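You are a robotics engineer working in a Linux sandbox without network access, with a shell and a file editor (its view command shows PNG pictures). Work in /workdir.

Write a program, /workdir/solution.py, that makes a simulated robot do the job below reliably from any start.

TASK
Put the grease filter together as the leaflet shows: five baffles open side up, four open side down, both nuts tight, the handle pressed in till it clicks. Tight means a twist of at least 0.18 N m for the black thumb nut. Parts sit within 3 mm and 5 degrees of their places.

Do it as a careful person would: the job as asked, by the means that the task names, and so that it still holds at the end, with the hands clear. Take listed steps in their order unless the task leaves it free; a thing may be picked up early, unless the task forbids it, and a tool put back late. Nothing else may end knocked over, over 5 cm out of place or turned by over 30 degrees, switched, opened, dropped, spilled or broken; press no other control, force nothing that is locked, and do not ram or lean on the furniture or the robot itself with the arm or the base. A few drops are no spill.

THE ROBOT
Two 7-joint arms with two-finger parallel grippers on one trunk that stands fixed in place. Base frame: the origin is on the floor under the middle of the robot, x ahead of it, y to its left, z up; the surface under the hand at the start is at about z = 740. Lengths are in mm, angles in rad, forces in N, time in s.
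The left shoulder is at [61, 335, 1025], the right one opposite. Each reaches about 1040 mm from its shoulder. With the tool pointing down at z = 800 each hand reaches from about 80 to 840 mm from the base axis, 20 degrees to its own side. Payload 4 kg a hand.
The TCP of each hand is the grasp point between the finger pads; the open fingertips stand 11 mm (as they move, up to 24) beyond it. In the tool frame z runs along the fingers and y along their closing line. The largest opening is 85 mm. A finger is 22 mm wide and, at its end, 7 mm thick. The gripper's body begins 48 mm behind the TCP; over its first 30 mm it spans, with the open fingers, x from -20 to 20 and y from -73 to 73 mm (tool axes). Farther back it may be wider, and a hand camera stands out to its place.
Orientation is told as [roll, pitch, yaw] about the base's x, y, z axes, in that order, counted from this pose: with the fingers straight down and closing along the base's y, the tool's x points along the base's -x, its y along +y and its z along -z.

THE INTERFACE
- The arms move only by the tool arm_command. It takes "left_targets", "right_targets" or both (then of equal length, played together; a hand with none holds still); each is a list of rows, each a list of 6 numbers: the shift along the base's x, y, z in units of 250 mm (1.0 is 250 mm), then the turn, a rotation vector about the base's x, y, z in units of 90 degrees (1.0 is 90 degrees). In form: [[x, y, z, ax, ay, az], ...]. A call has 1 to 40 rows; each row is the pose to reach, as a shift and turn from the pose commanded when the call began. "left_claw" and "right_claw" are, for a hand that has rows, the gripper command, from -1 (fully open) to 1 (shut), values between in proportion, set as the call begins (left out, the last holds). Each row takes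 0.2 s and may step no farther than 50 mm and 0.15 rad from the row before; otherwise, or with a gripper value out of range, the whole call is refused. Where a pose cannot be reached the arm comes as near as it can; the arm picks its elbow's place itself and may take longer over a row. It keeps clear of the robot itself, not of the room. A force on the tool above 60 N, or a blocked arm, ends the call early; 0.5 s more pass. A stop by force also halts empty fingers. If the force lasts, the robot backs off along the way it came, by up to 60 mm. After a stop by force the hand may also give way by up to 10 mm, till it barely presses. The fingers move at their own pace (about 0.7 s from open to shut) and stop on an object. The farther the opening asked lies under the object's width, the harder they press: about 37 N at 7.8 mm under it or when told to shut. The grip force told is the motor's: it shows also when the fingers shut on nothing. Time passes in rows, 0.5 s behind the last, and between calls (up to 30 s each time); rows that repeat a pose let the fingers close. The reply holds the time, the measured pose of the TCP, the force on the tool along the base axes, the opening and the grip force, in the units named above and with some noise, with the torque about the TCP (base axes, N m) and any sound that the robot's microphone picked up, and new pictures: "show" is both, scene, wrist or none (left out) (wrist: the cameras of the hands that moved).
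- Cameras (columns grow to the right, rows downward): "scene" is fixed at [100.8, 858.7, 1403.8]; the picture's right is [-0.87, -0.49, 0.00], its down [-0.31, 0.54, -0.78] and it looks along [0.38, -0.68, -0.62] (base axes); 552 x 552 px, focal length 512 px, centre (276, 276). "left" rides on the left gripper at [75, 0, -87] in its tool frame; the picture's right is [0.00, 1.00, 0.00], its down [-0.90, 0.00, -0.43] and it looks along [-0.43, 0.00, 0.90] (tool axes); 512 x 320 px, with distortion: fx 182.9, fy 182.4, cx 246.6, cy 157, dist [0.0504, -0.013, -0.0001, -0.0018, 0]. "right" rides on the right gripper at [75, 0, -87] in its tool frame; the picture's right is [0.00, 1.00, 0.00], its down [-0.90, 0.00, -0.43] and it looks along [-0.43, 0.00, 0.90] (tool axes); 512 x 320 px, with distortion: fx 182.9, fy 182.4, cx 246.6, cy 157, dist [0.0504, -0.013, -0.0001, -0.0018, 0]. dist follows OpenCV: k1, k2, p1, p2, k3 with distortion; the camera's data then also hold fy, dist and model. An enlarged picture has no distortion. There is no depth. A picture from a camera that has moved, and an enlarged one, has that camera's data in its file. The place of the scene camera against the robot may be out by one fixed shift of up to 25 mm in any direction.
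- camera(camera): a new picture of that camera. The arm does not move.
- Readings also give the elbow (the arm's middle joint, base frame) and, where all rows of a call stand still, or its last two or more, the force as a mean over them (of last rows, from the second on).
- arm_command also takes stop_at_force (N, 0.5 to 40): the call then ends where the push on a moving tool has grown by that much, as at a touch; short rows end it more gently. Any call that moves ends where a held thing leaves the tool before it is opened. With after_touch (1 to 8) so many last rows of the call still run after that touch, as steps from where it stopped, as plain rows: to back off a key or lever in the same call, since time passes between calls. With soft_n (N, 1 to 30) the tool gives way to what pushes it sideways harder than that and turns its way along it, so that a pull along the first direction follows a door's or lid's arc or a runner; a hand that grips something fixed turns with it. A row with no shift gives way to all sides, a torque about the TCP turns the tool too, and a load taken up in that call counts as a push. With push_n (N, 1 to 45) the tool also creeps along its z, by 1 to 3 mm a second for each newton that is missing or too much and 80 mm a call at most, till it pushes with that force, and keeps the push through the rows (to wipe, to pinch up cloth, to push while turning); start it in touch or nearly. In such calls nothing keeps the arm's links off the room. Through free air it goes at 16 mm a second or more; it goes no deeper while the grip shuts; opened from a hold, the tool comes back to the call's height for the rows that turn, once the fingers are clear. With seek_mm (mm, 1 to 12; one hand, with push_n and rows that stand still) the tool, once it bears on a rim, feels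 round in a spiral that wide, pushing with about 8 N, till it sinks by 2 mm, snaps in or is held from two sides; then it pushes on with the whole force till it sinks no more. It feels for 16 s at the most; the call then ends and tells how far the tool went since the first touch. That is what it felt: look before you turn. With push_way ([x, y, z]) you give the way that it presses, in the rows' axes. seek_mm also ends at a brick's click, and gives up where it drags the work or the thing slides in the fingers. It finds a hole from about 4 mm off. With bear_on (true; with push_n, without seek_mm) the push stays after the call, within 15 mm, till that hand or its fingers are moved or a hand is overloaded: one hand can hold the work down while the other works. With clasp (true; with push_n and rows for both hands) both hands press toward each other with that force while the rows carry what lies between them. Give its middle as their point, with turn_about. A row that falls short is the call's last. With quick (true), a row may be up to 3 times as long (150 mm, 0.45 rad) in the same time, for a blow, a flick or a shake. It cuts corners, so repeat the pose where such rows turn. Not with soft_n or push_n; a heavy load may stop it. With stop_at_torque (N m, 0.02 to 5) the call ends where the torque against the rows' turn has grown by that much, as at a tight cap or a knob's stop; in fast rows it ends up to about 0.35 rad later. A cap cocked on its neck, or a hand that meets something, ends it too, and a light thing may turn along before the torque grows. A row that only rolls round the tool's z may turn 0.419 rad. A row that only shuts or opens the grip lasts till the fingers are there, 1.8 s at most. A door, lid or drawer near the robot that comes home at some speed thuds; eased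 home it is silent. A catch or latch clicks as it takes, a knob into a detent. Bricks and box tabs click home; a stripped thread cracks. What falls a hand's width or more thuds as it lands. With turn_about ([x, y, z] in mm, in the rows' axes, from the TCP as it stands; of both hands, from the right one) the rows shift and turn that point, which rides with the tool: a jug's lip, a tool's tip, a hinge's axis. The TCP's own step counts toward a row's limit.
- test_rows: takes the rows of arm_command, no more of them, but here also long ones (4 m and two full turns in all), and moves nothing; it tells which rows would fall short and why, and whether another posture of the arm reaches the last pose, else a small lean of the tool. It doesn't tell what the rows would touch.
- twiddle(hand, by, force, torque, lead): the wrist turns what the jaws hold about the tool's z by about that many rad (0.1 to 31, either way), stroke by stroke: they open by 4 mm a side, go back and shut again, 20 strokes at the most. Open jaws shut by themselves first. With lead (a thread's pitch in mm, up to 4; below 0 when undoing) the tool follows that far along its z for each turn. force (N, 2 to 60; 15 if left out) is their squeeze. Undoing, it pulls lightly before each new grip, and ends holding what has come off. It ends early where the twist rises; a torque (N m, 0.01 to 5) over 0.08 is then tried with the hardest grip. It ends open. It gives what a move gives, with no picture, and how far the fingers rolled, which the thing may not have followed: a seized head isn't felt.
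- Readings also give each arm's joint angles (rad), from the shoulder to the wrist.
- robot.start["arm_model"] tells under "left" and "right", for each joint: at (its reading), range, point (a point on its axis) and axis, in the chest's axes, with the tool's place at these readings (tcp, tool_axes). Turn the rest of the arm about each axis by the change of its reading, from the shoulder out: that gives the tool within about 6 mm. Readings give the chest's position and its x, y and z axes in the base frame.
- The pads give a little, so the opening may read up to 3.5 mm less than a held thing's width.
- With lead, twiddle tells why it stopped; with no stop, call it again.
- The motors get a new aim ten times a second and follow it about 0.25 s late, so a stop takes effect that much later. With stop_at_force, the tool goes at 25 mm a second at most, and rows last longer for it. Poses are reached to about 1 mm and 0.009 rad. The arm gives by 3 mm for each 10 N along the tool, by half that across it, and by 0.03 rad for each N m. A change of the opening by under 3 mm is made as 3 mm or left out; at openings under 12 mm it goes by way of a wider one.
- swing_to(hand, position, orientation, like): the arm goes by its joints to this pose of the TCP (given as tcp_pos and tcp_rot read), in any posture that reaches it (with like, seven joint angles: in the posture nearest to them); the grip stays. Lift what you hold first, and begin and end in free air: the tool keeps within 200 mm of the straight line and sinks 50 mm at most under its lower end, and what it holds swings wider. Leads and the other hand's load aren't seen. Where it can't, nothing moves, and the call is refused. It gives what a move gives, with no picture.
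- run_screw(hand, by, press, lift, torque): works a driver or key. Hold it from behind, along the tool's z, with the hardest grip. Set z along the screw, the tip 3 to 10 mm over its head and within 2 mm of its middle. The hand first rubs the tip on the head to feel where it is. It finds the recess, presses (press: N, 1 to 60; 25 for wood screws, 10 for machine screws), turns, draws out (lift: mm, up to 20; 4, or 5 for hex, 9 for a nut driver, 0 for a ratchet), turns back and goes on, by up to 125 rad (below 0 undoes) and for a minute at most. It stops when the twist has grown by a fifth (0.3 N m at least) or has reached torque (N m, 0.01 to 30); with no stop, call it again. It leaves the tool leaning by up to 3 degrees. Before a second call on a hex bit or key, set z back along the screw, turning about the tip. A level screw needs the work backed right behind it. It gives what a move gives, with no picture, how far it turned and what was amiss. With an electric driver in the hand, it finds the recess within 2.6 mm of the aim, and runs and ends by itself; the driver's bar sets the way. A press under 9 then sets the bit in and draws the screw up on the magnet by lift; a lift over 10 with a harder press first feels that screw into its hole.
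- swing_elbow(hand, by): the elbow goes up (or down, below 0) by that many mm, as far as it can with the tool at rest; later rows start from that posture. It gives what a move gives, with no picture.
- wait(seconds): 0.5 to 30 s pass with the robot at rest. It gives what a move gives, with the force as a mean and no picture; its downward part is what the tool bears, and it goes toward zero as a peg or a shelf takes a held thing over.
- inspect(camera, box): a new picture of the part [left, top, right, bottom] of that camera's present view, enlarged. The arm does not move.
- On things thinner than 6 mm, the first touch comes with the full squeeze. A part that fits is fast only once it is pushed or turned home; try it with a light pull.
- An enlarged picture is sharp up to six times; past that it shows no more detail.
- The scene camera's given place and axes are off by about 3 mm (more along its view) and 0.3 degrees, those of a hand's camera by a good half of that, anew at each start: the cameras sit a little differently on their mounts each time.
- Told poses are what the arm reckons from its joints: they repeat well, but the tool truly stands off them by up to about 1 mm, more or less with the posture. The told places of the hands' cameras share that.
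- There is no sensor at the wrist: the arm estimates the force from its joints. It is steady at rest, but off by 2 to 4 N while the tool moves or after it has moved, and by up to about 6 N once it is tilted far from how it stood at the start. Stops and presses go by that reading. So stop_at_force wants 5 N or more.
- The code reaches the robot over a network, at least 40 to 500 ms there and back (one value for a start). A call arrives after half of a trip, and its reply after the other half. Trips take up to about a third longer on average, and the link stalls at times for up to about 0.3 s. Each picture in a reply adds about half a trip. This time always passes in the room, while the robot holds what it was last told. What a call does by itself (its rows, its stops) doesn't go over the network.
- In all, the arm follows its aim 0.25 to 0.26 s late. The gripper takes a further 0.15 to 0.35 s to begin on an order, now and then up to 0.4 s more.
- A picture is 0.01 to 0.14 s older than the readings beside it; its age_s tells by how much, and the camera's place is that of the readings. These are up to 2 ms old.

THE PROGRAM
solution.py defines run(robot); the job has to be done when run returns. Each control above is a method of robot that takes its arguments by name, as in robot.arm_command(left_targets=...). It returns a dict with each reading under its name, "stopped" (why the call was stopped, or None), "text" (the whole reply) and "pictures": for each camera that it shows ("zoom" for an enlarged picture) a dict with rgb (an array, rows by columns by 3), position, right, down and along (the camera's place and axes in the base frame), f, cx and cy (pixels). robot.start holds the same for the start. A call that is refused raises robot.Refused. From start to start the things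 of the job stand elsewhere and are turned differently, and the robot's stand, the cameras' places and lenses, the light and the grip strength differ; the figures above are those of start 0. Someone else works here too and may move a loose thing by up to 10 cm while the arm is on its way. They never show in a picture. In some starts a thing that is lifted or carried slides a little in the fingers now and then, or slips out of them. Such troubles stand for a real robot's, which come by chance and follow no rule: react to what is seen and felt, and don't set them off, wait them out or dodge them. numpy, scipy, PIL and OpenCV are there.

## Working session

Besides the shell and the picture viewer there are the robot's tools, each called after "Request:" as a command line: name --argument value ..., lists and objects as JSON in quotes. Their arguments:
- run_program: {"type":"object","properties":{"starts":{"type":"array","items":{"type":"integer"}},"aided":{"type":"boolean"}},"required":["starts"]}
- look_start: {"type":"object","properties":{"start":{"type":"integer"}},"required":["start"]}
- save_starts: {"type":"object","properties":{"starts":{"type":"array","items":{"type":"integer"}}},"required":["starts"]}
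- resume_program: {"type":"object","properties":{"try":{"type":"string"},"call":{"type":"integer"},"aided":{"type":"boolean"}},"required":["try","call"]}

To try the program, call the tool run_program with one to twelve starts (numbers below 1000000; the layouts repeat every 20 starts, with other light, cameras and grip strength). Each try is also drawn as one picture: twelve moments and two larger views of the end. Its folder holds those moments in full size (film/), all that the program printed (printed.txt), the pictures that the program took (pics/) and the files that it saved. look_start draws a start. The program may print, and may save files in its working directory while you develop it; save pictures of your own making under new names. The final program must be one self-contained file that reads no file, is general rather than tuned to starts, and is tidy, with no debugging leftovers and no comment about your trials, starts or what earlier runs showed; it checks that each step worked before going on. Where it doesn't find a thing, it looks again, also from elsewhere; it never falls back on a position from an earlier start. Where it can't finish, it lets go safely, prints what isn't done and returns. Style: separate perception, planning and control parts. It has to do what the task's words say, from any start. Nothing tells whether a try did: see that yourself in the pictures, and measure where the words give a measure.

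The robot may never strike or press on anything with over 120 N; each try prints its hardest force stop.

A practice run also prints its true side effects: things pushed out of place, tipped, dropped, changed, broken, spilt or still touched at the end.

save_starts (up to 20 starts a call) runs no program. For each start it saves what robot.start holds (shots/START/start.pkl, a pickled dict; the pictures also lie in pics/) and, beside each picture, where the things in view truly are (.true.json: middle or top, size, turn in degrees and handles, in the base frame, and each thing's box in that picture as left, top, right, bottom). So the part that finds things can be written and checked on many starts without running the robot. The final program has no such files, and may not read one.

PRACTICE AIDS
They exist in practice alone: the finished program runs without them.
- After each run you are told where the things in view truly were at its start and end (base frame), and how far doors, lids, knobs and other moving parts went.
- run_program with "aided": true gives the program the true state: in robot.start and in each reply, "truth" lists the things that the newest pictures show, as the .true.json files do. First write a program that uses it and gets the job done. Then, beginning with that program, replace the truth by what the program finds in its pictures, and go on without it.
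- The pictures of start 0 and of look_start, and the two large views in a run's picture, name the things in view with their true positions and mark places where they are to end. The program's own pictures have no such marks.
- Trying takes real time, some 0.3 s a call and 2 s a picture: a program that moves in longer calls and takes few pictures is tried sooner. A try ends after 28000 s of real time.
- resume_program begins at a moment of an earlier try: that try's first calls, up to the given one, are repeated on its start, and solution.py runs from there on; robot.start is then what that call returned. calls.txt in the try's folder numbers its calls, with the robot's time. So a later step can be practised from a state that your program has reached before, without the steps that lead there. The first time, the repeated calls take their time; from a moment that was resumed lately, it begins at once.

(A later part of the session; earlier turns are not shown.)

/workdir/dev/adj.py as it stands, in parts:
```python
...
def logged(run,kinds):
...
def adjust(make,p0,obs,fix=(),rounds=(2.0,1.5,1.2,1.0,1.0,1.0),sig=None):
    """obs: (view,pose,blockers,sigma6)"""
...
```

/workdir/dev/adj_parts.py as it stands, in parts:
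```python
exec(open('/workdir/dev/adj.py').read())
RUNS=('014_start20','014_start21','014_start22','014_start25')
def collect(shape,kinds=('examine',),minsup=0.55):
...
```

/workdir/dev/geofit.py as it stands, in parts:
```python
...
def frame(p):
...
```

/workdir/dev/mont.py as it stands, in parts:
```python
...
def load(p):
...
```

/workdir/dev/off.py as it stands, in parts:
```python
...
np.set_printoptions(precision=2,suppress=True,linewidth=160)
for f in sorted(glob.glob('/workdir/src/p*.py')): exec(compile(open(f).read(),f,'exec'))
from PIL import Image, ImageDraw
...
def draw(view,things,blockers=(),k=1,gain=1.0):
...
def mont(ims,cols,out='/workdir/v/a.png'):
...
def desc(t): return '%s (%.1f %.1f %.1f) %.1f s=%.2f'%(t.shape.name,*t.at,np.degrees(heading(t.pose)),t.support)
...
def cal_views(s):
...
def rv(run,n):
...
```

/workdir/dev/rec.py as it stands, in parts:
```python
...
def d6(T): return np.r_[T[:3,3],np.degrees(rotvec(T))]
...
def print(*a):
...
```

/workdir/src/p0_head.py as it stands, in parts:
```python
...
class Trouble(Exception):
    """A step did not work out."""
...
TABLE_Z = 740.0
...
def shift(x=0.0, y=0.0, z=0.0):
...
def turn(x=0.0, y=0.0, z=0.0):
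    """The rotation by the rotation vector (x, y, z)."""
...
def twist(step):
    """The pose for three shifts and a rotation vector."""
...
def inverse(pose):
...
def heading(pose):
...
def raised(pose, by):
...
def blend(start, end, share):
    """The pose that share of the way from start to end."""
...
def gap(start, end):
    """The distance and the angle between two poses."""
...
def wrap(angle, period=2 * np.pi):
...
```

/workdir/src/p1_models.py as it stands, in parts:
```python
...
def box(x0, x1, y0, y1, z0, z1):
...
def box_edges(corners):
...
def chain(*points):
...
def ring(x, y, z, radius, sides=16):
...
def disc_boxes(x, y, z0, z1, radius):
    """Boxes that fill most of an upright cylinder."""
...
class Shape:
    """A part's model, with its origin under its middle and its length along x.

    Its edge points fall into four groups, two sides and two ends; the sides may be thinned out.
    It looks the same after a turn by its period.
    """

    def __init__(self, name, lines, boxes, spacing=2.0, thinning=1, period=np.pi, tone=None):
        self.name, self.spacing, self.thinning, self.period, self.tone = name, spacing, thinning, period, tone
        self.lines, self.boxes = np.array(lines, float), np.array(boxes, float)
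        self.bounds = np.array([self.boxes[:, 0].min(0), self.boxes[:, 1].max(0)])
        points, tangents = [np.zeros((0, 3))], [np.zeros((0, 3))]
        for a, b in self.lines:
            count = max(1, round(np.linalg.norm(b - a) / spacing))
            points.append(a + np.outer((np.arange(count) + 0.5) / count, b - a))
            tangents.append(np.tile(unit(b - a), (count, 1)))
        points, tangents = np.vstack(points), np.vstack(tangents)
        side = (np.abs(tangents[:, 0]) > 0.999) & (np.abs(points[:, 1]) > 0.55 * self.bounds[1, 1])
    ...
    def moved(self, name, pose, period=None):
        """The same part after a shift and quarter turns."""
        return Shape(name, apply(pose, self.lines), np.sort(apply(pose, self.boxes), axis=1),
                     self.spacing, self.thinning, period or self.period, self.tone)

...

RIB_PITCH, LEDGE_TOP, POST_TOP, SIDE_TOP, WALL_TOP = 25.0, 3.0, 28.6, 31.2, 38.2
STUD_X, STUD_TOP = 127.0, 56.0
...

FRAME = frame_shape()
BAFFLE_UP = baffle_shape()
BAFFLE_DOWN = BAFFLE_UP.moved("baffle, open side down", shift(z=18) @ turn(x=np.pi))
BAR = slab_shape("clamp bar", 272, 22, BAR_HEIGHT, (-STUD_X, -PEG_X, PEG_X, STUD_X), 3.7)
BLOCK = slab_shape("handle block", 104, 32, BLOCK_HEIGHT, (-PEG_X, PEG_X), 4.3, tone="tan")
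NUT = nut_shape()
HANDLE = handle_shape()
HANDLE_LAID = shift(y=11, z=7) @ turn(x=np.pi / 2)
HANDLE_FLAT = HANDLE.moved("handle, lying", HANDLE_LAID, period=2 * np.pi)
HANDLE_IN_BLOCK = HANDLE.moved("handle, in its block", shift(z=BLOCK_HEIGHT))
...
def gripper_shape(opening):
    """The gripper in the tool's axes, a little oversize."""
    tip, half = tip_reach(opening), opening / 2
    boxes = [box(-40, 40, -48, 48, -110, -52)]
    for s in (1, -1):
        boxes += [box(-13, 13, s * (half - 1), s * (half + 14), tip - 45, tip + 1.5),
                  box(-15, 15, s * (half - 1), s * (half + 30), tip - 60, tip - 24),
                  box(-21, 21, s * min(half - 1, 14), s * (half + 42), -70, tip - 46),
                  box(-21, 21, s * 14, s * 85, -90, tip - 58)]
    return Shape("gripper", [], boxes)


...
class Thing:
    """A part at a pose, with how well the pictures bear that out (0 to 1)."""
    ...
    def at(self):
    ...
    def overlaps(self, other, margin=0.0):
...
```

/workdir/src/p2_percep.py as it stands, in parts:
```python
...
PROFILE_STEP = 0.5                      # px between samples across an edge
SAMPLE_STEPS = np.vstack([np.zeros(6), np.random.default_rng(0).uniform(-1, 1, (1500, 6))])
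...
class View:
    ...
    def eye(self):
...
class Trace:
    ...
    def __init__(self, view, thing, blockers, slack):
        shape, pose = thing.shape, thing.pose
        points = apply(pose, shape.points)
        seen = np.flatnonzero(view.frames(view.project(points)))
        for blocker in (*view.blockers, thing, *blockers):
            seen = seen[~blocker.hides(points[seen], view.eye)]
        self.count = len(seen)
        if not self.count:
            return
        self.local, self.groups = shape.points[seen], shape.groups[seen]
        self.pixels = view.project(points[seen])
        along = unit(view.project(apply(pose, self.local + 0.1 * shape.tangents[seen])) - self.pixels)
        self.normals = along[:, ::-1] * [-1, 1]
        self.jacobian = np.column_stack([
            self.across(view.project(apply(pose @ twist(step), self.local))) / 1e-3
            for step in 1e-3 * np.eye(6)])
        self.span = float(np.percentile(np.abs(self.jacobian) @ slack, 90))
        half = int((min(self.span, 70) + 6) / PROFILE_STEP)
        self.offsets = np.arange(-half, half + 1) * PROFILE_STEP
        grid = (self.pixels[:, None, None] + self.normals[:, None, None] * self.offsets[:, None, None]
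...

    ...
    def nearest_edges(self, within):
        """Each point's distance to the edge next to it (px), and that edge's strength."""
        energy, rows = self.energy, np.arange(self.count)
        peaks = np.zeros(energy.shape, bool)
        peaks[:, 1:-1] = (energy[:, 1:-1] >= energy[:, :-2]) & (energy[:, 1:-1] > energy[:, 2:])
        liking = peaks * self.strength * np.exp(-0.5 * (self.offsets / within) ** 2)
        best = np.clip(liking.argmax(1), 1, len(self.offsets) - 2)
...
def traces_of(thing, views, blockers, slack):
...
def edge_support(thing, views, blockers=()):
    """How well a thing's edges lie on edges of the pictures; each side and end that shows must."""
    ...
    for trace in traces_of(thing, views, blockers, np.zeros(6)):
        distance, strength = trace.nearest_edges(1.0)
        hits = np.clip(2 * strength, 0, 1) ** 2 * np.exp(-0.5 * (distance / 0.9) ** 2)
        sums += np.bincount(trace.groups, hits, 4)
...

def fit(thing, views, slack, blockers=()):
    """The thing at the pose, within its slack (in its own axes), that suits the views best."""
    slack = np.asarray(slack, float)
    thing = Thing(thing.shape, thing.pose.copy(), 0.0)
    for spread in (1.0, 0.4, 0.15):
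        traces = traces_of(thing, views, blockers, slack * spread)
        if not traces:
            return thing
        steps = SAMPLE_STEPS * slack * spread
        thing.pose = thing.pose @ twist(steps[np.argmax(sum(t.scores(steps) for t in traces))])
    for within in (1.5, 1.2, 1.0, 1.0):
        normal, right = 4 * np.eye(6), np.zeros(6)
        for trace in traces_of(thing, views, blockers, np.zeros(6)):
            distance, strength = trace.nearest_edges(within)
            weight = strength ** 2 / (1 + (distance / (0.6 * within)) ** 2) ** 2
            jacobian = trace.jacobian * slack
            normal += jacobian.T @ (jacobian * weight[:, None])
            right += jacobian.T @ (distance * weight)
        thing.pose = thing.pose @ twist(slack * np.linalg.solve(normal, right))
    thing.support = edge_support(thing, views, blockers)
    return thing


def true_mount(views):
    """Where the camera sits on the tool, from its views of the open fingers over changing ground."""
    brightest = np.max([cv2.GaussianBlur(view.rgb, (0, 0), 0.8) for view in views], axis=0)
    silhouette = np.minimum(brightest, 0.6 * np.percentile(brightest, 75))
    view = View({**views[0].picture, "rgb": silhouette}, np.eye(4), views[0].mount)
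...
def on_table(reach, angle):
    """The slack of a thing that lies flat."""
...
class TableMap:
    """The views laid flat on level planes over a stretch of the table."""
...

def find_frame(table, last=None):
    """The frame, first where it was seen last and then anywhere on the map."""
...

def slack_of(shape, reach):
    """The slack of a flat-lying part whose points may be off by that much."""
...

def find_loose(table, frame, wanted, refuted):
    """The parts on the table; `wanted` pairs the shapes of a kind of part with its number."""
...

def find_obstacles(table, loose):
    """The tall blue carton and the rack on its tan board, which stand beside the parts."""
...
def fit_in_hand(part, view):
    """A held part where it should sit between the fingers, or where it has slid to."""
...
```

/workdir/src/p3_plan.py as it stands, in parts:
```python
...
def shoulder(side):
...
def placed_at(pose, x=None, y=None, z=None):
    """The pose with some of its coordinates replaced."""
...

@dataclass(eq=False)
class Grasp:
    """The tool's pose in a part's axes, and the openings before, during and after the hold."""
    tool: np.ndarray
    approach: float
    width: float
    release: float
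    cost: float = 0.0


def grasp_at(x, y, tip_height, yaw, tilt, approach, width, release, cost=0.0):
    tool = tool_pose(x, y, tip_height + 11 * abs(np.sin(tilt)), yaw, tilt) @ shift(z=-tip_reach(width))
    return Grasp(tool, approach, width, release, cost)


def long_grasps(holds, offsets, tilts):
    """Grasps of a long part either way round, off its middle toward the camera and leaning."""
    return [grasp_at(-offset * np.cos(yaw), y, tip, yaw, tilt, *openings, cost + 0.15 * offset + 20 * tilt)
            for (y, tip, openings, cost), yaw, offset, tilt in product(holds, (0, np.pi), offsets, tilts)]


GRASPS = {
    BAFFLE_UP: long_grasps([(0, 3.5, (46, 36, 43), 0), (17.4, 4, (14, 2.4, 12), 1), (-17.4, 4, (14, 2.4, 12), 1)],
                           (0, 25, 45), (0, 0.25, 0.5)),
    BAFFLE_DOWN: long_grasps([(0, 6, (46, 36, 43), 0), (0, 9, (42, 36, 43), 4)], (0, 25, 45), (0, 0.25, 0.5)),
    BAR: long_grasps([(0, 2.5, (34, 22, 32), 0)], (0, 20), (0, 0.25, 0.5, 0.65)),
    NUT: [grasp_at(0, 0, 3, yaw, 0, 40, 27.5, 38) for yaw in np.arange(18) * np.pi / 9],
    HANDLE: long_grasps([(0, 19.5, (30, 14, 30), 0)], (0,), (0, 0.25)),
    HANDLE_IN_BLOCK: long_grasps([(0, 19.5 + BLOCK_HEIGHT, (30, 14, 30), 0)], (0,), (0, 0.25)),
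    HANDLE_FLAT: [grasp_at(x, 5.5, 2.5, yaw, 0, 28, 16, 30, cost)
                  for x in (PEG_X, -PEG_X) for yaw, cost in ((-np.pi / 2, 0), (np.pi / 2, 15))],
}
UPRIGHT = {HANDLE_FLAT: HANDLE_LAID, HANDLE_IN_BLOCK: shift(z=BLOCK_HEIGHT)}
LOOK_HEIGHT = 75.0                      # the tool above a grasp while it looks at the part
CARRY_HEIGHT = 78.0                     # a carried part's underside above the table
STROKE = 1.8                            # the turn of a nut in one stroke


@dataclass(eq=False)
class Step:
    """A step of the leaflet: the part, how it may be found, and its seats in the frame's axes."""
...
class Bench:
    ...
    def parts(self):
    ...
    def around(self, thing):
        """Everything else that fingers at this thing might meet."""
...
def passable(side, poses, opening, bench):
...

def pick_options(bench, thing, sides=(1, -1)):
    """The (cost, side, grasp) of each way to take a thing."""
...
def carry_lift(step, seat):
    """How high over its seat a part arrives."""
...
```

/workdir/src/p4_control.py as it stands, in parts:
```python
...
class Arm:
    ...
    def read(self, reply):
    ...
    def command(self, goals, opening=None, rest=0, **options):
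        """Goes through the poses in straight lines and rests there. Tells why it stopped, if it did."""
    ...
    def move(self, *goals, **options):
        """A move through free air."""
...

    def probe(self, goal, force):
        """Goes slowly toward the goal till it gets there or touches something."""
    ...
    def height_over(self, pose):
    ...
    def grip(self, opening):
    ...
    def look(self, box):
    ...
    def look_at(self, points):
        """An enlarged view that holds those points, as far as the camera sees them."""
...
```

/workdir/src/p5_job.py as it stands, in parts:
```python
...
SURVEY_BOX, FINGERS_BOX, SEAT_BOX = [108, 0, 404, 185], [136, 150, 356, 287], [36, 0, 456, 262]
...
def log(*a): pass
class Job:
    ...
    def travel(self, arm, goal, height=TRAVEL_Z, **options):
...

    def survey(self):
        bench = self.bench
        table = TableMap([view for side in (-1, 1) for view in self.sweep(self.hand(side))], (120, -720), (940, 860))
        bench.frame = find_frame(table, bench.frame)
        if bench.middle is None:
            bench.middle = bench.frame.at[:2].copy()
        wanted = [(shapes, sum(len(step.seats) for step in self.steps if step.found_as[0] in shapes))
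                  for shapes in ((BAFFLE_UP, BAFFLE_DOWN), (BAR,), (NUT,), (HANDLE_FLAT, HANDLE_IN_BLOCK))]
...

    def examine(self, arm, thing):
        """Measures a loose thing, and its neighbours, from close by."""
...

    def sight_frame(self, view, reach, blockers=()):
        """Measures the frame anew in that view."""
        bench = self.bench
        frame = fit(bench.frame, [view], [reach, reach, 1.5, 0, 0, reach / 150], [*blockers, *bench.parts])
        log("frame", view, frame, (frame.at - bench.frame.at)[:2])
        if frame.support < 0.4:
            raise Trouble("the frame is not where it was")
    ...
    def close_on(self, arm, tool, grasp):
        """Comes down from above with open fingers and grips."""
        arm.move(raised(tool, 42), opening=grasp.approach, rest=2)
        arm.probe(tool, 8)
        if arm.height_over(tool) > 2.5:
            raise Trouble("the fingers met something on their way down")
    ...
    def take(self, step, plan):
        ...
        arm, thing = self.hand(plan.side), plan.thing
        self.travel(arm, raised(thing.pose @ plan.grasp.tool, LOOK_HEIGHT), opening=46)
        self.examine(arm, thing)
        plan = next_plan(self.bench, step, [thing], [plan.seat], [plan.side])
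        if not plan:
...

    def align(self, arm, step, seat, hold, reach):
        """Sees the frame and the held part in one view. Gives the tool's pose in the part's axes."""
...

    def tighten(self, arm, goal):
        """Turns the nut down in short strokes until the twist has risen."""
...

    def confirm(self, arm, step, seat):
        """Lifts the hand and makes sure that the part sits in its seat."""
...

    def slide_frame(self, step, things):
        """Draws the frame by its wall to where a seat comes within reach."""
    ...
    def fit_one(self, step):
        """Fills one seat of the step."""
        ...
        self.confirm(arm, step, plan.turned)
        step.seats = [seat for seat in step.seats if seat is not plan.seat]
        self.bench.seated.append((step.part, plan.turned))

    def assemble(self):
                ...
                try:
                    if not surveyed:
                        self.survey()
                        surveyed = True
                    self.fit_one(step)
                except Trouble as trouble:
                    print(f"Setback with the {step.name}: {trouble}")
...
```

View /workdir/v/a.png

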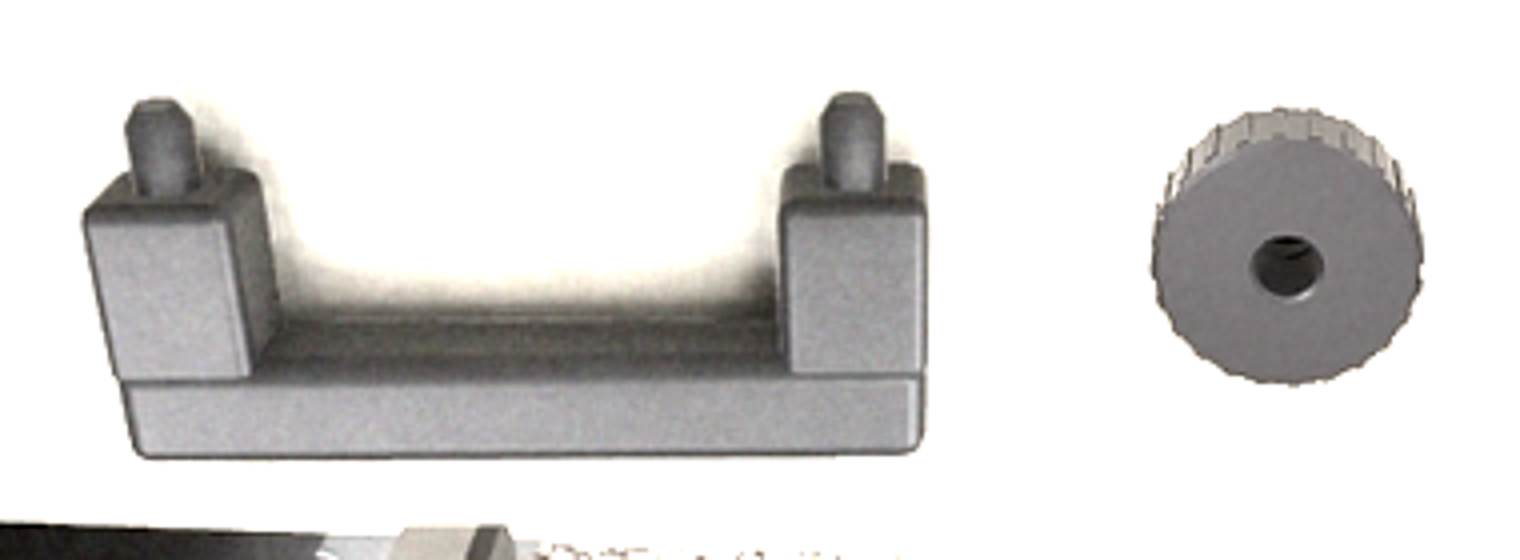

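```bash
cd /workdir; cat > dev/adj_black.py <<'E'
exec(open('/workdir/dev/adj.py').read())
RUNS=('014_start20','014_start21','014_start22','014_start25')
def handle(p):
    boxes, lines = [box(-43.6, 43.6, -6.6, 6.6, 21.4, 30.6)], []
    o=[(-p['xo'],p['z0']),(-p['xo'],p['zt']),(p['xo'],p['zt']),(p['xo'],p['z0']),(p['xi'],p['z0']),(p['xi'],p['zb']),(-p['xi'],p['zb']),(-p['xi'],p['z0']),(-p['xo'],p['z0'])]
    for s in (1,-1):
        lines+=chain(*[(x,s*p['y'],z) for x,z in o]); boxes+=[box(s*28.4,s*43.6,-6.6,6.6,0.4,22),box(s*36-2.5,s*36+2.5,-2.5,2.5,-9,0)]
        lines+=[((s*36+t*p['r'],0,-6.5),(s*36+t*p['r'],0,-1)) for t in (1,-1)]
    lines+=[((x,-p['y']+1,z),(x,p['y']-1,z)) for x,z in o[:-1]]
    return Shape('h',lines,boxes,spacing=1.0)
P=dict(xo=43.6,xi=28.4,z0=0.4,zt=30.6,zb=21.4,y=6.6,r=3.2)
flat=lambda p:handle(p).moved('f',HANDLE_LAID)
obs=[]
for run in RUNS:
    ns,ms,T=pickle.load(open(f'/workdir/runs/{run}/survey001.pkl','rb'))
    for name,pose,s,_ in T:
        if name=='handle, lying':
            V=[rv(run,n) for n in ns]
            for v,m in zip(V,ms):
                v.mount=m; t=fit(Thing(flat(P),pose),[v],on_table(3,0.02))
                if t.support>0.3: obs.append((v,t.pose,[],[5,5,0.5,0.003,0.003,0.05]))
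v=rv('014_start20',94); t=fit(Thing(flat(P),v.things[0].pose),[v],on_table(5,0.05)); print(desc(t)); 
o94=(v,t.pose,[],[5,5,0.3,0.003,0.003,0.05])
print(len(obs)); adjust(flat,P,obs,fix=('z0',)); p,poses,_=adjust(flat,P,[o94],fix=('z0',),rounds=(3,2,2,1.5,1.2,1,1)); print(edge_support(Thing(flat(p),poses[0]),[v]))
ims=[draw(v,[Thing(flat(p),poses[0])],k=3,gain=1.6).crop((380,250,1200,720))]
def nut(p):
    return Shape('n',ring(0,0,p['zt'],p['r'],32)+ring(0,0,p['zb'],p['rb'],32)+ring(0,0,15,p['rh'],12),disc_boxes(0,0,4.5,15,13.5),spacing=1.0)
obs=[];o2=[]
for run in RUNS:
    for n in logged(run,('examine',)):
        v=rv(run,n)
        if v.things[0].shape is NUT: obs.append((v,v.things[0].pose,[],[5,5,0.3,0.003,0.003,0.001]))
p,poses,_=adjust(nut,dict(zt=14.8,r=13.8,zb=4.5,rb=13.8,rh=3.3),obs,fix=('zt','rb'),rounds=(3,2,2,1.5,1.2,1,1))
print([round(edge_support(Thing(nut(p),q),[o[0]]),2) for q,o in zip(poses,obs)])
ims.append(draw(obs[1][0],[Thing(nut(p),poses[1])],k=3,gain=1.3).crop((500,250,1000,720))); mont(ims,2)
E
python3 dev/adj_black.py 2>&1 | sed 's/np.float64//g'
```

```text
f (290.8 -245.8 740.0) -87.1 s=0.69
15
{'xo': 43.46, 'xi': 28.75, 'z0': 0.4, 'zt': 30.2, 'zb': 18.62, 'y': 6.25, 'r': 3.14} w=0.489
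sd {'xo': (0.11), 'xi': (0.24), 'zt': (0.42), 'zb': (0.12), 'y': (0.15), 'r': (0.12)}
{'xo': 43.47, 'xi': 28.54, 'z0': 0.4, 'zt': 30.6, 'zb': 21.21, 'y': 6.08, 'r': 3.44} w=0.374
sd {'xo': (0.09), 'xi': (0.09), 'zt': (0.16), 'zb': (0.18), 'y': (0.19), 'r': (0.16)}
0.7660575216868757
{'zt': 14.8, 'r': 14.16, 'zb': 4.64, 'rb': 13.8, 'rh': 3.48} w=0.453
sd {'r': (0.04), 'zb': (0.23), 'rh': (0.06)}
[0.83, 0.83, 0.82, 0.77]
```

```bash
cd /workdir; python3 - <<'E'
import re
def sub(f,a,b,n=1):
    s=open(f).read(); assert s.count(a)>=1,(f,a); open(f,'w').write(s.replace(a,b) if n==0 else s.replace(a,b,n))
m='src/p1_models.py'
s=open(m).read()
a=s.index('RIB_PITCH, LEDGE_TOP'); b=s.index('FRAME = frame_shape()')
s=s[:a]+'''RIB_PITCH, LEDGE_TOP, POST_TOP, SIDE_TOP, WALL_TOP = 25.0, 3.0, 27.4, 30.1, 37.7
STUD_X, STUD_TOP = 127.0, 56.0
PEG_X, PEG_LENGTH = 36.0, 9.0
BAFFLE_END, BAR_HEIGHT, BLOCK_HEIGHT, NUT_HEIGHT = 95.0, 12.0, 14.0, 15.0


def frame_shape():
    lines, boxes = [], []
    for s in (1, -1):
        walls = [box(-119.8, 119.8, s * 96.2, s * 107.7, 0, WALL_TOP),
                 box(s * 120.2, s * 133.7, -107.8, 107.8, 0, SIDE_TOP)]
        posts = [box(k * RIB_PITCH - 4.8, k * RIB_PITCH + 4.8, s * 76.3, s * 88.6,
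                     LEDGE_TOP, POST_TOP) for k in (-3, -1, 1, 3)]
        for solid in walls + posts:
            lines += [(a, b) for a, b in box_edges(solid) if max(a[2], b[2]) > LEDGE_TOP]
        lines += [((-120, s * 76.1, LEDGE_TOP), (120, s * 76.1, LEDGE_TOP)),
                  ((-133.7, s * 107.9, 0), (133.7, s * 107.9, 0)),
                  ((s * 133.7, -107.8, 0), (s * 133.7, 107.8, 0)),
                  ((s * 120.1, -76.1, 0), (s * 120.1, 76.1, 0))]
        boxes += walls + posts + [box(s * STUD_X - 3, s * STUD_X + 3, -3, 3, SIDE_TOP, STUD_TOP)]
        for x in np.arange(-4, 5) * RIB_PITCH:
            boxes.append(box(x - 2.3, x + 2.3, s * 89, s * 96.2, 0, 32))
            lines += [((x + dx, s * 89, WALL_TOP), (x + dx, s * 96.2, WALL_TOP)) for dx in (-0.6, 0.6)]
    return Shape("frame", lines, boxes, spacing=4.0)


def baffle_shape():
    """A baffle with its open side up."""
    end = BAFFLE_END
    lines, boxes = [], [box(-87.5, 87.5, -18, 18, 0, 1.2)]
    for s in (1, -1):
        boxes += [box(-end, end, s * 16.9, s * 18, 0, 18), box(-end, end, s * 3.8, s * 18, 0, 1.2)]
        lines += [((-end, s * y, z), (end, s * y, z)) for y, z in ((17.6, 18), (17.85, 0), (16.95, 1.2))]
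        for z in (0, 1.2):
            lines.append(((s * 87.5, -3.7, z), (s * 87.5, 3.7, z)))
            for t in (1, -1):
                lines += [((s * end, t * 17, z), (s * end, t * 5.2, z)),
                          ((s * 93.5, t * 3.7, z), (s * 87.5, t * 3.7, z))]
        lines += [((s * end, t * 17.3, 1.2), (s * end, t * 17.3, 18)) for t in (1, -1)]
    return Shape("baffle, open side up", lines, boxes, thinning=3)


def slab_shape(name, length, width, height, holes, hole_radius, tone=None):
    x, y, r = length / 2 - 0.1, width / 2 - 0.1, 3.0
    lines = [line for hole in holes for line in ring(hole, 0, height, hole_radius, 12)]
    for z in (0, height):
        for s in (1, -1):
            lines += [((r - x, s * y, z), (x - r, s * y, z)), ((s * x, r - y, z), (s * x, y - r, z))]
    return Shape(name, lines, [box(-x, x, -y, y, 0, height)], thinning=3, tone=tone, rounding=0.2)


def nut_shape():
    lines = ring(0, 0, NUT_HEIGHT - 0.2, 14.1, 32) + ring(0, 0, 4.6, 13.9, 32) + ring(0, 0, NUT_HEIGHT, 3.5, 12)
    return Shape("nut", lines, disc_boxes(0, 0, 4.6, NUT_HEIGHT, 13.8), period=0, tone="black", rounding=0.3)


def handle_shape():
    """The upright handle; its origin lies between the soles of its legs."""
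    outer, inner, side, sole, under, top = 43.5, 28.5, 6.3, 0.4, 21.0, 30.6
    boxes, lines = [box(-outer, outer, -side, side, under, top)], []
    outline = [(-outer, sole), (-outer, top), (outer, top), (outer, sole), (inner, sole), (inner, under),
               (-inner, under), (-inner, sole), (-outer, sole)]
    for s in (1, -1):
        lines += chain(*[(x, s * side, z) for x, z in outline])
        lines += [((s * PEG_X + dx, 0, -6.5), (s * PEG_X + dx, 0, -1)) for dx in (-3.3, 3.3)]
        boxes += [box(s * inner, s * outer, -side, side, sole, top),
                  box(s * PEG_X - 3, s * PEG_X + 3, -2.5, 2.5, -PEG_LENGTH, 0)]
    lines += [((x, 1 - side, z), (x, side - 1, z)) for x, z in outline[:-1]]
    return Shape("handle, upright", lines, boxes, tone="black", rounding=0.5)


'''+s[b:]
open(m,'w').write(s)
sub(m,"(-STUD_X, -PEG_X, PEG_X, STUD_X), 3.7)","(-STUD_X, -PEG_X, PEG_X, STUD_X), 3.55)")
sub(m,'''    It looks the same after a turn by its period.
    """

    def __init__(self, name, lines, boxes, spacing=2.0, thinning=1, period=np.pi, tone=None):
        self.name, self.spacing, self.thinning, self.period, self.tone = name, spacing, thinning, period, tone
''','''    It looks the same after a turn by its period. Rounded edges may show off their lines by `rounding`.
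    """

    def __init__(self, name, lines, boxes, spacing=2.0, thinning=1, period=np.pi, tone=None, rounding=0.1):
        self.name, self.spacing, self.thinning = name, spacing, thinning
        self.period, self.tone, self.rounding = period, tone, rounding
''')
sub(m,"period or self.period, self.tone)","period or self.period, self.tone, self.rounding)")
sub(m,"boxes = [box(-40, 40, -48, 48, -110, -52)]","boxes = [box(-21, 21, -48, 48, -110, -48), box(-40, 40, -48, 48, -110, -80)]")
p='src/p2_percep.py'
sub(p,'''        self.span = float(''','''        scale = view.f / np.linalg.norm(points[seen] - view.eye, axis=1).mean()
        self.tolerance = np.hypot(0.9, shape.rounding * scale)
        self.span = float(''')
sub(p,"half = int((min(self.span, 70) + 6) / PROFILE_STEP)","half = int((min(self.span, 70) + 6 * self.tolerance) / PROFILE_STEP)")
sub(p,'''        """Each point's distance to the edge next to it (px), and that edge's strength."""
''','''        """Each point's distance to the edge next to it (px), within so many tolerances, and its strength."""
''')
sub(p,"np.exp(-0.5 * (self.offsets / within) ** 2)","np.exp(-0.5 * (self.offsets / (within * self.tolerance)) ** 2)")
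sub(p,"trace.nearest_edges(1.0)","trace.nearest_edges(1.1)")
sub(p,"(distance / 0.9) ** 2","(distance / trace.tolerance) ** 2")
s=open(p).read()
a=s.index('def fit(thing'); b=s.index('def true_mount')
s=s[:a]+'''def fit(thing, views, slack, blockers=()):
    """The thing at the pose, within its slack (in its own axes), that suits the views best."""
    slack, start = np.asarray(slack, float), thing.pose
    thing, moved = Thing(thing.shape, start.copy(), 0.0), np.zeros(6)
    for spread in (1.0, 0.4, 0.15):
        traces = traces_of(thing, views, blockers, slack * spread)
        if not traces:
            return thing
        steps = SAMPLE_STEPS * spread * (slack > 0)
        scores = sum(trace.scores(steps * slack) for trace in traces)
        moved += steps[np.argmax(scores * (1 - 0.02 * ((moved + steps) ** 2).sum(1)))]
        thing.pose = start @ twist(moved * slack)
    for within in (1.7, 1.3, 1.1, 1.1):
        normal, right = 5 * np.eye(6), -2 * moved
        for trace in traces_of(thing, views, blockers, np.zeros(6)):
            distance, strength = trace.nearest_edges(within)
            weight = strength ** 2 / (1 + (distance / (0.6 * within * trace.tolerance)) ** 2) ** 2
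            jacobian = trace.jacobian * slack
            normal += jacobian.T @ (jacobian * weight[:, None])
            right += jacobian.T @ (distance * weight)
        moved += np.linalg.solve(normal, right)
        thing.pose = start @ twist(moved * slack)
    thing.support = edge_support(thing, views, blockers)
    return thing


'''+s[b:]
open(p,'w').write(s)
E
cat > dev/t9.py <<'E'
exec(open('/workdir/dev/adj.py').read())
np.set_printoptions(precision=1)
for run in ('014_start20','014_start21','014_start22','014_start25'):
    for n in logged(run,('confirm',)):
        v=rv(run,n); F,P=v.things[:2]
        f=fit(Thing(FRAME,placed_at(F.pose,z=740)),[v],[3,3,1,0,0,0.02],[P]); 
        z={BAFFLE_UP:3,BAFFLE_DOWN:12.3,BAR:30.4,NUT:42.4,HANDLE:42.4}[P.shape]
        rel=inverse(f.pose)@P.pose; x=round(rel[0,3]/25)*25 if P.shape is not NUT else np.sign(rel[0,3])*127
        seat=f.pose@shift(x,0,z)@turn(z=round(heading(rel)/(np.pi/2))*np.pi/2)
        t=fit(Thing(P.shape,seat),[v],slack_of(P.shape,2),[f]); u=fit(Thing(P.shape,seat),[v],slack_of(P.shape,2)+[0,0,2,0,0,0],[f])
        print(run[-2:],n,P.shape.name[-5:],'F %.2f z=%.1f'%(f.support,f.at[2]),d6(inverse(seat)@t.pose)[[0,1,5]],'%.2f'%t.support,'dz %.1f'%(u.at[2]-seat[2,3]))
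E
python3 dev/t9.py
```

```text
20 28 de up F 0.76 z=740.6 [ 0.1  1.2 -0. ] 0.82 dz 0.4
20 32 de up F 0.84 z=739.4 [ 1.1 -0.4  0.4] 0.78 dz 0.7
20 57 de up F 0.75 z=740.2 [ 0.6 -0.9 -0. ] 0.72 dz 0.4
20 61 de up F 0.74 z=739.6 [1.1 1.2 0. ] 0.65 dz 0.5
20 65 de up F 0.78 z=740.2 [-0.8  0.4 -0.1] 0.59 dz 0.4
20 69  down F 0.65 z=740.4 [-0.6  1.2 -0.1] 0.86 dz -0.7
20 73  down F 0.74 z=739.3 [ 1.   0.8 -0. ] 0.89 dz 0.6
20 77  down F 0.66 z=740.0 [ 0.9  1.2 -0. ] 0.91 dz -0.1
20 81  down F 0.61 z=740.0 [ 0.6  0.4 -0.2] 0.90 dz 0.8
20 85 p bar F 0.56 z=739.8 [-0.3  1.   0.1] 0.92 dz 0.3
20 89 nut F 0.49 z=739.2 [-0.1 -0.   0. ] 0.75 dz -0.0
20 93 nut F 0.40 z=740.2 [-0.4 -0.1 -0. ] 0.68 dz -0.0
21 28 de up F 0.75 z=740.9 [-1.  -0.9  0.1] 0.77 dz 1.0
21 70 de up F 0.73 z=740.0 [ 1.   0.2 -0. ] 0.69 dz 1.6
21 74 de up F 0.77 z=740.7 [-0.6 -0.1 -0.1] 0.66 dz 0.6
21 78 de up F 0.74 z=740.1 [-1.1 -0.4 -0.2] 0.63 dz 0.8
21 83 de up F 0.68 z=740.0 [ 0.4 -0.1  0. ] 0.66 dz 0.9
21 87  down F 0.71 z=740.1 [-0.5  0.  -0.1] 0.95 dz 0.5
21 91  down F 0.66 z=740.4 [-0.8 -1.2  0. ] 0.95 dz 0.3
21 95  down F 0.65 z=740.1 [-0.8 -1.1 -0. ] 0.91 dz 0.4
21 99  down F 0.62 z=740.3 [-0.8 -0.7  0. ] 0.94 dz 0.1
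21 103 p bar F 0.56 z=740.3 [ 0.5 -1.1  0. ] 0.92 dz 0.6
21 107 nut F 0.54 z=739.7 [-0.2  0.1 -0. ] 0.67 dz -0.1
21 111 nut F 0.37 z=740.1 [-0.2 -0.3 -0. ] 0.67 dz -0.1
22 28 de up F 0.84 z=739.9 [ 0.8 -1.2  0.1] 0.62 dz 1.2
22 48 de up F 0.82 z=739.7 [ 0.3 -1.4  0.2] 0.76 dz 0.1
25 28 de up F 0.84 z=739.8 [0.3 0.4 0.1] 0.77 dz 0.4
25 32 de up F 0.72 z=740.3 [ 0.8 -1.4  0. ] 0.76 dz -0.5
25 70 de up F 0.77 z=739.7 [ 0.5 -0.3  0.1] 0.63 dz 0.2
25 74 de up F 0.81 z=739.8 [-0.4  0.6  0.1] 0.59 dz 0.2
```

```bash
cd /workdir; cat > dev/ed.py <<'E'
def sub(f,a,b,n=1):
    f='/workdir/src/'+f; s=open(f).read(); assert s.count(a)>=1,(f,a); open(f,'w').write(s.replace(a,b) if n==0 else s.replace(a,b,n))
def span(f,a,b,new):
    f='/workdir/src/'+f; s=open(f).read(); i=s.index(a); j=s.index(b,i+1) if b else len(s); open(f,'w').write(s[:i]+new+s[j:])
P0,P1,P2,P3,P4,P5='p0_head.py p1_models.py p2_percep.py p3_plan.py p4_control.py p5_job.py'.split()
E
python3 - <<'E'
exec(open('/workdir/dev/ed.py').read())
sub(P3,"(17.4, 4, (14, 2.4, 12), 1), (-17.4, 4, (14, 2.4, 12), 1)","(16.8, 4, (14, 2.4, 12), 1), (-16.8, 4, (14, 2.4, 12), 1)")
span(P3,'@dataclass(eq=False)\nclass Step','@dataclass\nclass Bench','''@dataclass(eq=False)
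class Step:
    """A step of the leaflet: the part, how it may be found, and its open seats in the frame's axes.

    The part is lined up `hover` over its seat, and goes down without force to `free` over it.
    """
    name: str
    part: Shape
    found_as: tuple
    seats: list
    hover: float
    free: float = 0.0


def baffle_seats(ribs, height):
    return [shift(rib * RIB_PITCH, 0, height) @ turn(z=np.pi / 2) for rib in ribs]


def leaflet():
    upper, bar_top = 12.3, 42.4
    return [Step("outer baffles, open side up", BAFFLE_UP, (BAFFLE_UP,), baffle_seats((-4, 4), LEDGE_TOP), 42),
            Step("inner baffles, open side up", BAFFLE_UP, (BAFFLE_UP,), baffle_seats((-2, 2, 0), LEDGE_TOP), 42),
            Step("baffles, open side down", BAFFLE_DOWN, (BAFFLE_DOWN,), baffle_seats((-3, -1, 1, 3), upper), 33),
            Step("clamp bar", BAR, (BAR,), [shift(z=bar_top - BAR_HEIGHT)], 31),
            Step("thumb nuts", NUT, (NUT,), [shift(s * STUD_X, 0, bar_top) for s in (1, -1)], 19, 6.3),
            Step("handle", HANDLE, (HANDLE_FLAT, HANDLE_IN_BLOCK), [shift(z=bar_top)], 15, 8.5)]


def way_in(step, seat, side):
    """The part's poses from over its seat to where it can go straight down.

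    A baffle dips one end in, brings it up to the wall, and then lets the other end follow.
    """
    if step.part not in (BAFFLE_UP, BAFFLE_DOWN):
        return [raised(seat, step.hover - 3)]
    way = 1 if (shoulder(side) - seat[:3, 3]) @ seat[:3, 0] > 0 else -1
    end, rim = shift(way * BAFFLE_END), TABLE_Z + WALL_TOP - seat[2, 3]
    return [seat @ shift(way * along, 0, rim + height) @ end @ turn(y=way * dip) @ inverse(end)
            for along, height, dip in ((-2.2, 4, 0.07), (-2.2, -5, 0.07), (0.8, -5, 0.07), (0.8, -5, 0), (0.2, -8, 0))]


''')
sub(P3,'''def pick_options(''','''def side_glance(bench, side, tool):
    """A pose beside the tool's, from which the camera sees a part's flank; None if there is no room."""
    poses = [tool @ shift(y=y) for y in (50, -50)]
    poses = [pose for pose in poses if passable(side, [pose], 60, bench)]
    return min(poses, key=lambda pose: np.linalg.norm(pose[:2, 3] - bench.middle), default=None)


def pick_options(''')
sub(P4,'''    def probe(self''','''    def settle(self, goal):
        """A short, exact move: what the arm is still off by sideways is made up for."""
        self.move(goal, rest=1)
        for _ in range(3):
            reached = placed_at(self.pose, z=goal[2, 3])
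            distance, angle = gap(reached, goal)
            log("settle", inverse(goal) @ self.pose)
            if distance > 2.5 or (distance < 0.4 and angle < 0.006):
                return
            self.aim = blend(goal, reached, 0.7)
            self.move(goal, rest=1)

    def probe(self''')
span(P2,'def find_loose','def find_obstacles','''def as_flipped(thing):
    """The baffle the other way up; None for other parts."""
    other = {BAFFLE_UP: BAFFLE_DOWN, BAFFLE_DOWN: BAFFLE_UP}.get(thing.shape)
    return other and Thing(other, thing.pose, thing.support)


def fit_lying(thing, views, reach, blockers):
    """A part on the table near that pose, whichever way up it lies."""
    fits = [fit(guess, views, slack_of(thing.shape, reach), blockers) for guess in (thing, as_flipped(thing)) if guess]
    return max(fits, key=lambda seen: seen.support + 0.03 * (seen.shape is thing.shape))


def find_loose(table, frame, wanted, refuted):
    """The parts on the table; `wanted` pairs the shapes of a kind of part with its number."""
    fitted = []
    for shapes, count in wanted:
        for shape in shapes if count else ():
            candidates = [thing for thing in table.candidates(shape, 80)
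                          if not thing.overlaps(frame, -3) and thing.at[0] < frame.at[0] + 280
                          and not any(old.shape in shapes and gap(old.pose, thing.pose)[0] < 6 for old in refuted)]
            for candidate in candidates[:3 + count * 3 // len(shapes)]:
                thing = fit_lying(candidate, table.views, 5, [frame])
                thing.support = (2 * thing.support + candidate.support) / 3
                fitted.append((thing, shapes, count))
    found = []
    for thing, shapes, count in sorted(fitted, key=lambda entry: -entry[0].support):
        crowded = any(thing.overlaps(other, -3) and {thing.shape, other.shape} != {BLOCK, HANDLE_IN_BLOCK}
                      for other in found)
        if thing.support > 0.42 and not crowded and sum(other.shape in shapes for other in found) < count:
            found.append(thing)
    return found


''')
span(P5,'    def examine(','    def sight_frame','''    def examine(self, arm, thing, station):
        """Goes to a station over a loose thing, and measures it and its neighbours from close by."""
        bench, views = self.bench, []
        for pose in (side_glance(bench, arm.side, station), station):
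            if pose is not None:
                self.travel(arm, pose, opening=60)
                views.append(arm.look_at(thing.corners))
        seen = fit_lying(thing, views, 7, bench.around(thing))
        log("examine", *views, seen, (seen.at - thing.at)[:2])
        if seen.support < 0.4:
            bench.refuted.append(thing)
            raise Trouble(f"no {thing.shape.name} is where one was seen")
        thing.shape, thing.pose = seen.shape, seen.pose
        for neighbour in bench.loose:
            if neighbour is not thing and neighbour.overlaps(thing, 35):
                seen = fit(neighbour, views, slack_of(neighbour.shape, 4), bench.around(neighbour))
                if seen.support > 0.5:
                    neighbour.pose = seen.pose

''')
sub(P5,'''        self.travel(arm, raised(thing.pose @ plan.grasp.tool, LOOK_HEIGHT), opening=46)
        self.examine(arm, thing)
''','''        self.examine(arm, thing, raised(thing.pose @ plan.grasp.tool, LOOK_HEIGHT))
        if thing.shape not in step.found_as:
            raise Trouble(f"what was to be taken is a {thing.shape.name}")
''')
sub(P5,"[reach, reach, 1.5, 0, 0, reach / 150]","[reach, reach, 1, 0, 0, reach / 150]")
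sub(P5,"if frame.support < 0.4:","if frame.support < 0.35:")
sub(P5,'''        arm.move(raised(tool, 42), opening=grasp.approach, rest=2)
''','''        arm.move(raised(tool, 42), opening=grasp.approach, rest=2)
        arm.settle(raised(tool, 30))
''')
span(P5,'    def align(','    def tighten','''    def align(self, arm, step, hold, reach):
        """Sees the frame and the held part in one view. Gives the tool's pose in the part's axes."""
        view = arm.look(SEAT_BOX)
        part = Thing(step.part, view.tool @ inverse(hold))
        seen = fit_in_hand(part, view)
        log("hold", view, seen, inverse(part.pose) @ seen.pose)
        if seen.support < 0.35:
            raise Trouble(f"the {step.part.name} does not sit in the fingers as it should")
        self.sight_frame(view, reach, [seen])
        return inverse(seen.pose) @ view.tool

    def lower(self, arm, step, seat, hold):
        """Carries the part over its seat and lowers it as far as it goes freely. Gives the seated tool pose."""
        bench = self.bench
        arrival = raised(bench.frame.pose @ seat @ hold, carry_lift(step, seat))
        self.travel(arm, arrival, arrival[2, 3])
        for _ in range(2):
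            hold = self.align(arm, step, hold, 7)
            arm.move(raised(bench.frame.pose @ seat @ hold, step.hover), rest=1)
            hold = self.align(arm, step, hold, 2)
            for pose in way_in(step, bench.frame.pose @ seat, arm.side):
                arm.settle(pose @ hold)
            goal = bench.frame.pose @ seat @ hold
            arm.probe(raised(goal, step.free - 1), 6)
            log("lowered", arm, inverse(goal) @ arm.pose)
            if step.free and arm.height_over(goal) > step.free + 2.5:
                arm.command([], rest=2, push_n=9, seek_mm=3, push_way=[0, 0, -1])
                log("sought", arm, inverse(goal) @ arm.pose)
            if arm.height_over(goal) < step.free + 2.5:
                return goal
            arm.move(raised(goal, carry_lift(step, seat)), rest=1)
        raise Trouble(f"the {step.part.name} does not go into its seat")

''')
span(P5,'    def confirm(','    def slide_frame','''    def seat_support(self, part, seat, views):
        """How well the views bear out that the part sits in that seat."""
        bench = self.bench
        seen = fit(Thing(part, bench.frame.pose @ seat), views, slack_of(part, 1.8), [bench.frame, *bench.parts])
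        log("confirm", views[-1], seen, inverse(bench.frame.pose @ seat) @ seen.pose)
        return seen.support

    def confirm(self, arm, step, seat):
        """Lifts the hand and makes sure, if need be from a second place, that the part sits in its seat."""
        station = raised(arm.aim, 85)
        for pose in (station, side_glance(self.bench, arm.side, station)):
            if pose is not None:
                arm.move(pose)
                arm.grip(60)
                view = arm.look(SEAT_BOX)
                self.sight_frame(view, 5, [Thing(step.part, self.bench.frame.pose @ seat)])
                if self.seat_support(step.part, seat, [view]) > 0.45:
                    return
        raise Trouble(f"the {step.part.name} is not seen in its seat")

''')
sub(P5,'''        step.seats = [seat for seat in step.seats if seat is not plan.seat]
        self.bench.seated.append((step.part, plan.turned))
''','''        self.tick_off(step, plan.seat)

    def tick_off(self, step, seat):
        step.seats = [other for other in step.seats if other is not seat]
        self.bench.seated.append((step.part, seat))
''')
E
cat > dev/t10.py <<'E'
exec(open('/workdir/dev/adj.py').read())
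np.set_printoptions(precision=2)
for f in sorted(glob.glob('/workdir/runs/014_*/survey*.pkl')):
    run=f.split('/')[-2]; ns,ms,T=pickle.load(open(f,'rb')); V=[rv(run,n) for n in ns]
    for v,m in zip(V,ms): v.mount=m
    F=fit(Thing(FRAME,T[0][1]),V,on_table(3,0.02)); out=[]
    for st in leaflet():
        out.append(np.array([fit(Thing(st.part,F.pose@s),V,slack_of(st.part,1.8),[F]).support for s in st.seats]))
    print(f[-21:-4],'%.2f'%F.support,*out)
E
python3 dev/t10.py
```

```text
start20/survey001 0.78 [0.33 0.32] [0.24 0.23 0.23] [0.21 0.19 0.19 0.2 ] [0.12] [0.22 0.2 ] [0.05]
start20/survey038 0.76 [0.68 0.72] [0.27 0.35 0.23] [0.24 0.24 0.2  0.3 ] [0.14] [0.27 0.22] [0.07]
start20/survey095 0.57 [0.31 0.33] [0.24 0.25 0.15] [0.76 0.78 0.78 0.83] [0.65] [0.72 0.72] [0.22]
start20/survey111 0.57 [0.32 0.33] [0.22 0.25 0.14] [0.77 0.79 0.81 0.85] [0.65] [0.73 0.73] [0.22]
start21/survey001 0.64 [0.34 0.35] [0.24 0.24 0.26] [0.2  0.19 0.18 0.24] [0.12] [0.25 0.23] [0.05]
start21/survey030 0.56 [0.63 0.31] [0.27 0.23 0.26] [0.3  0.19 0.17 0.21] [0.12] [0.24 0.26] [0.05]
start21/survey051 0.59 [0.6  0.32] [0.26 0.25 0.25] [0.31 0.2  0.18 0.23] [0.12] [0.24 0.26] [0.05]
start21/survey112 0.48 [0.32 0.28] [0.2  0.23 0.14] [0.67 0.59 0.59 0.55] [0.59] [0.56 0.71] [0.22]
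start21/survey128 0.47 [0.32 0.28] [0.2  0.18 0.14] [0.69 0.61 0.58 0.55] [0.59] [0.58 0.72] [0.21]
start22/survey001 0.72 [0.32 0.25] [0.18 0.21 0.18] [0.24 0.16 0.17 0.18] [0.1] [0.29 0.22] [0.05]
start22/survey029 0.73 [0.62 0.27] [0.31 0.19 0.18] [0.17 0.15 0.17 0.19] [0.1] [0.33 0.25] [0.05]
start22/survey054 0.69 [0.62 0.65] [0.31 0.22 0.17] [0.18 0.15 0.18 0.19] [0.12] [0.36 0.27] [0.06]
start25/survey001 0.76 [0.28 0.34] [0.23 0.24 0.21] [0.2  0.21 0.2  0.28] [0.1] [0.29 0.24] [0.05]
start25/survey034 0.72 [0.6  0.63] [0.27 0.3  0.22] [0.27 0.22 0.2  0.23] [0.13] [0.3  0.31] [0.06]
start25/survey051 0.73 [0.58 0.62] [0.28 0.31 0.22] [0.3  0.22 0.2  0.25] [0.14] [0.25 0.3 ] [0.06]
```

```bash
cd /workdir; python3 - <<'E'
exec(open('/workdir/dev/ed.py').read())
span(P2,'def find_frame','def slack_of','''def find_frame(table, last, parts):
    """The frame, first where it was seen last with those parts in it, and then anywhere on the map."""
    slack = on_table(6, 0.04)
    frame = last and fit(last, table.views, slack, parts)
    if not frame or frame.support < 0.5:
        frame = max((fit(thing, table.views, slack) for thing in table.candidates(FRAME, 3)),
                    key=lambda thing: thing.support, default=None)
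    if not frame or frame.support < 0.35:
        raise Trouble("the frame is not to be seen")
    if last and abs(wrap(heading(frame.pose) - heading(last.pose))) > np.pi / 2:
        frame.pose = frame.pose @ turn(z=np.pi)
    return frame


''')
sub(P5,'''        bench.frame = find_frame(table, bench.frame)
''','''        bench.frame = find_frame(table, bench.frame, bench.parts)
        for seat in () if step.free else step.seats:
            if self.seat_support(step.part, seat, table.views) > 0.48:
                self.tick_off(step, seat)
''')
sub(P5,"    def survey(self):\n",'''    def survey(self, step):
        """Looks over the whole table, and at which seats of the present step are filled."""
''')
sub(P5,"sum(len(step.seats) for step in self.steps if step.found_as[0] in shapes)","sum(len(each.seats) for each in self.steps if each.found_as[0] in shapes)")
sub(P5,'''                    if not surveyed:
                        self.survey()
                        surveyed = True
                    self.fit_one(step)
''','''                    if surveyed:
                        self.fit_one(step)
                    else:
                        self.survey(step)
                        surveyed = True
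''')
E
cat > dev/t11.py <<'E'
exec(open('/workdir/dev/off.py').read())
np.set_printoptions(precision=2)
def views(a):
    if '_' in a:
        ns,ms,T=pickle.load(open(f'/workdir/runs/{a}/survey001.pkl','rb')); V=[rv(a,n) for n in ns]
        for v,m in zip(V,ms): v.mount=m
        return V
    c=cal_views(int(a)); return c['right']+c['left']
for a in sys.argv[1:]:
    t0=time.time(); tb=TableMap(views(a),(120,-720),(940,860)); F=find_frame(tb,None,[])
    src=open('/workdir/src/p2_percep.py').read()
    L=find_loose(tb,F,[((BAFFLE_UP,BAFFLE_DOWN),11),((BAR,),2),((NUT,),3),((HANDLE_FLAT,HANDLE_IN_BLOCK),2),((BLOCK,),2)],[])
    print(a,'F%.2f'%F.support,*['%s:%s'%(n,','.join('%d'%(100*t.support) for t in L if t.shape is s)) for n,s in dict(up=BAFFLE_UP,dn=BAFFLE_DOWN,bar=BAR,nut=NUT,hf=HANDLE_FLAT,hb=HANDLE_IN_BLOCK,blk=BLOCK).items()],'%.0fs'%(time.time()-t0),flush=True)
E
(python3 dev/t11.py 014_start20 014_start21 014_start22 014_start25 0 1 2 5 > v/o1.txt 2>&1 &  python3 dev/t11.py 6 7 11 13 14 16 17 18 > v/o2.txt 2>&1; wait); cat v/o1.txt v/o2.txt
```

```text
014_start20 F0.78 up:67,67,65,63,59 dn:87,86,85,85,50 bar:80 nut:85,83,50 hf:78 hb:53 blk:86,57 65s
014_start21 F0.60 up:71,69,68,65,63 dn:84,83,83,81 bar:81 nut:88,75,52 hf:78 hb:52 blk:87,51 64s
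014_start22 F0.72 up:65,63,63,62,54 dn:80,80,72,70,48 bar:78 nut:89,75,47 hf:81 hb:53 blk:87,48 66s
014_start25 F0.76 up:69,69,67,62,58 dn:83,82,80,72,45 bar:77 nut:87,77,50 hf: hb:81,48 blk:49,42 62s
0 F0.76 up:66,63,63,60,58 dn:88,87,87,86,43 bar:75 nut:87,81,54 hf:80 hb:62 blk:82,53 55s
1 F0.76 up:74,71,68,66,61 dn:71,66,65,61,49,42 bar:82 nut:90,84,52 hf:76 hb:55 blk:78,57 55s
2 F0.72 up:69,64,63,61,61 dn:79,77,71,66 bar:82 nut:81,76,48 hf:81 hb:47 blk:86,55 55s
5 F0.81 up:70,70,68,63,63 dn:86,82,82,76,49 bar:81 nut:84,82,47 hf: hb:80,49 blk:58,53 45s
6 F0.76 up:68,66,63,62,61 dn:78,78,78,76,52 bar:82 nut:84,82,46 hf:77 hb:59 blk:79,49 58s
7 F0.65 up:69,67,67,63,56,49 dn:86,83,82,80,45 bar:79 nut:82,68,50 hf:81 hb:49 blk:92,57 60s
11 F0.70 up:71,70,68,68,62 dn:87,79,78,77 bar:79 nut:90,76,54 hf:68 hb:50 blk:84,51 59s
13 F0.76 up:62,60,60,59,51 dn:84,80,76,72 bar:76 nut:86,85,44 hf: hb:79,45 blk:55,49 56s
14 F0.60 up:69,66,66,64,60 dn:74,73,73,67,42 bar:77 nut:78,71,54 hf:68 hb:54 blk:81,52 55s
16 F0.56 up:63,61,61,57,56 dn:63,59,56,54 bar:66 nut:82,76,51 hf:69 hb:46 blk:74,43 51s
17 F0.71 up:67,66,62,60,59,44 dn:78,78,75,65 bar:77 nut:85,80,43 hf:77 hb:49 blk:88,54 54s
18 F0.70 up:68,68,67,66,64 dn:87,83,81,67 bar:85 nut:87,67,53 hf:79 hb:55 blk:90,58 54s
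```

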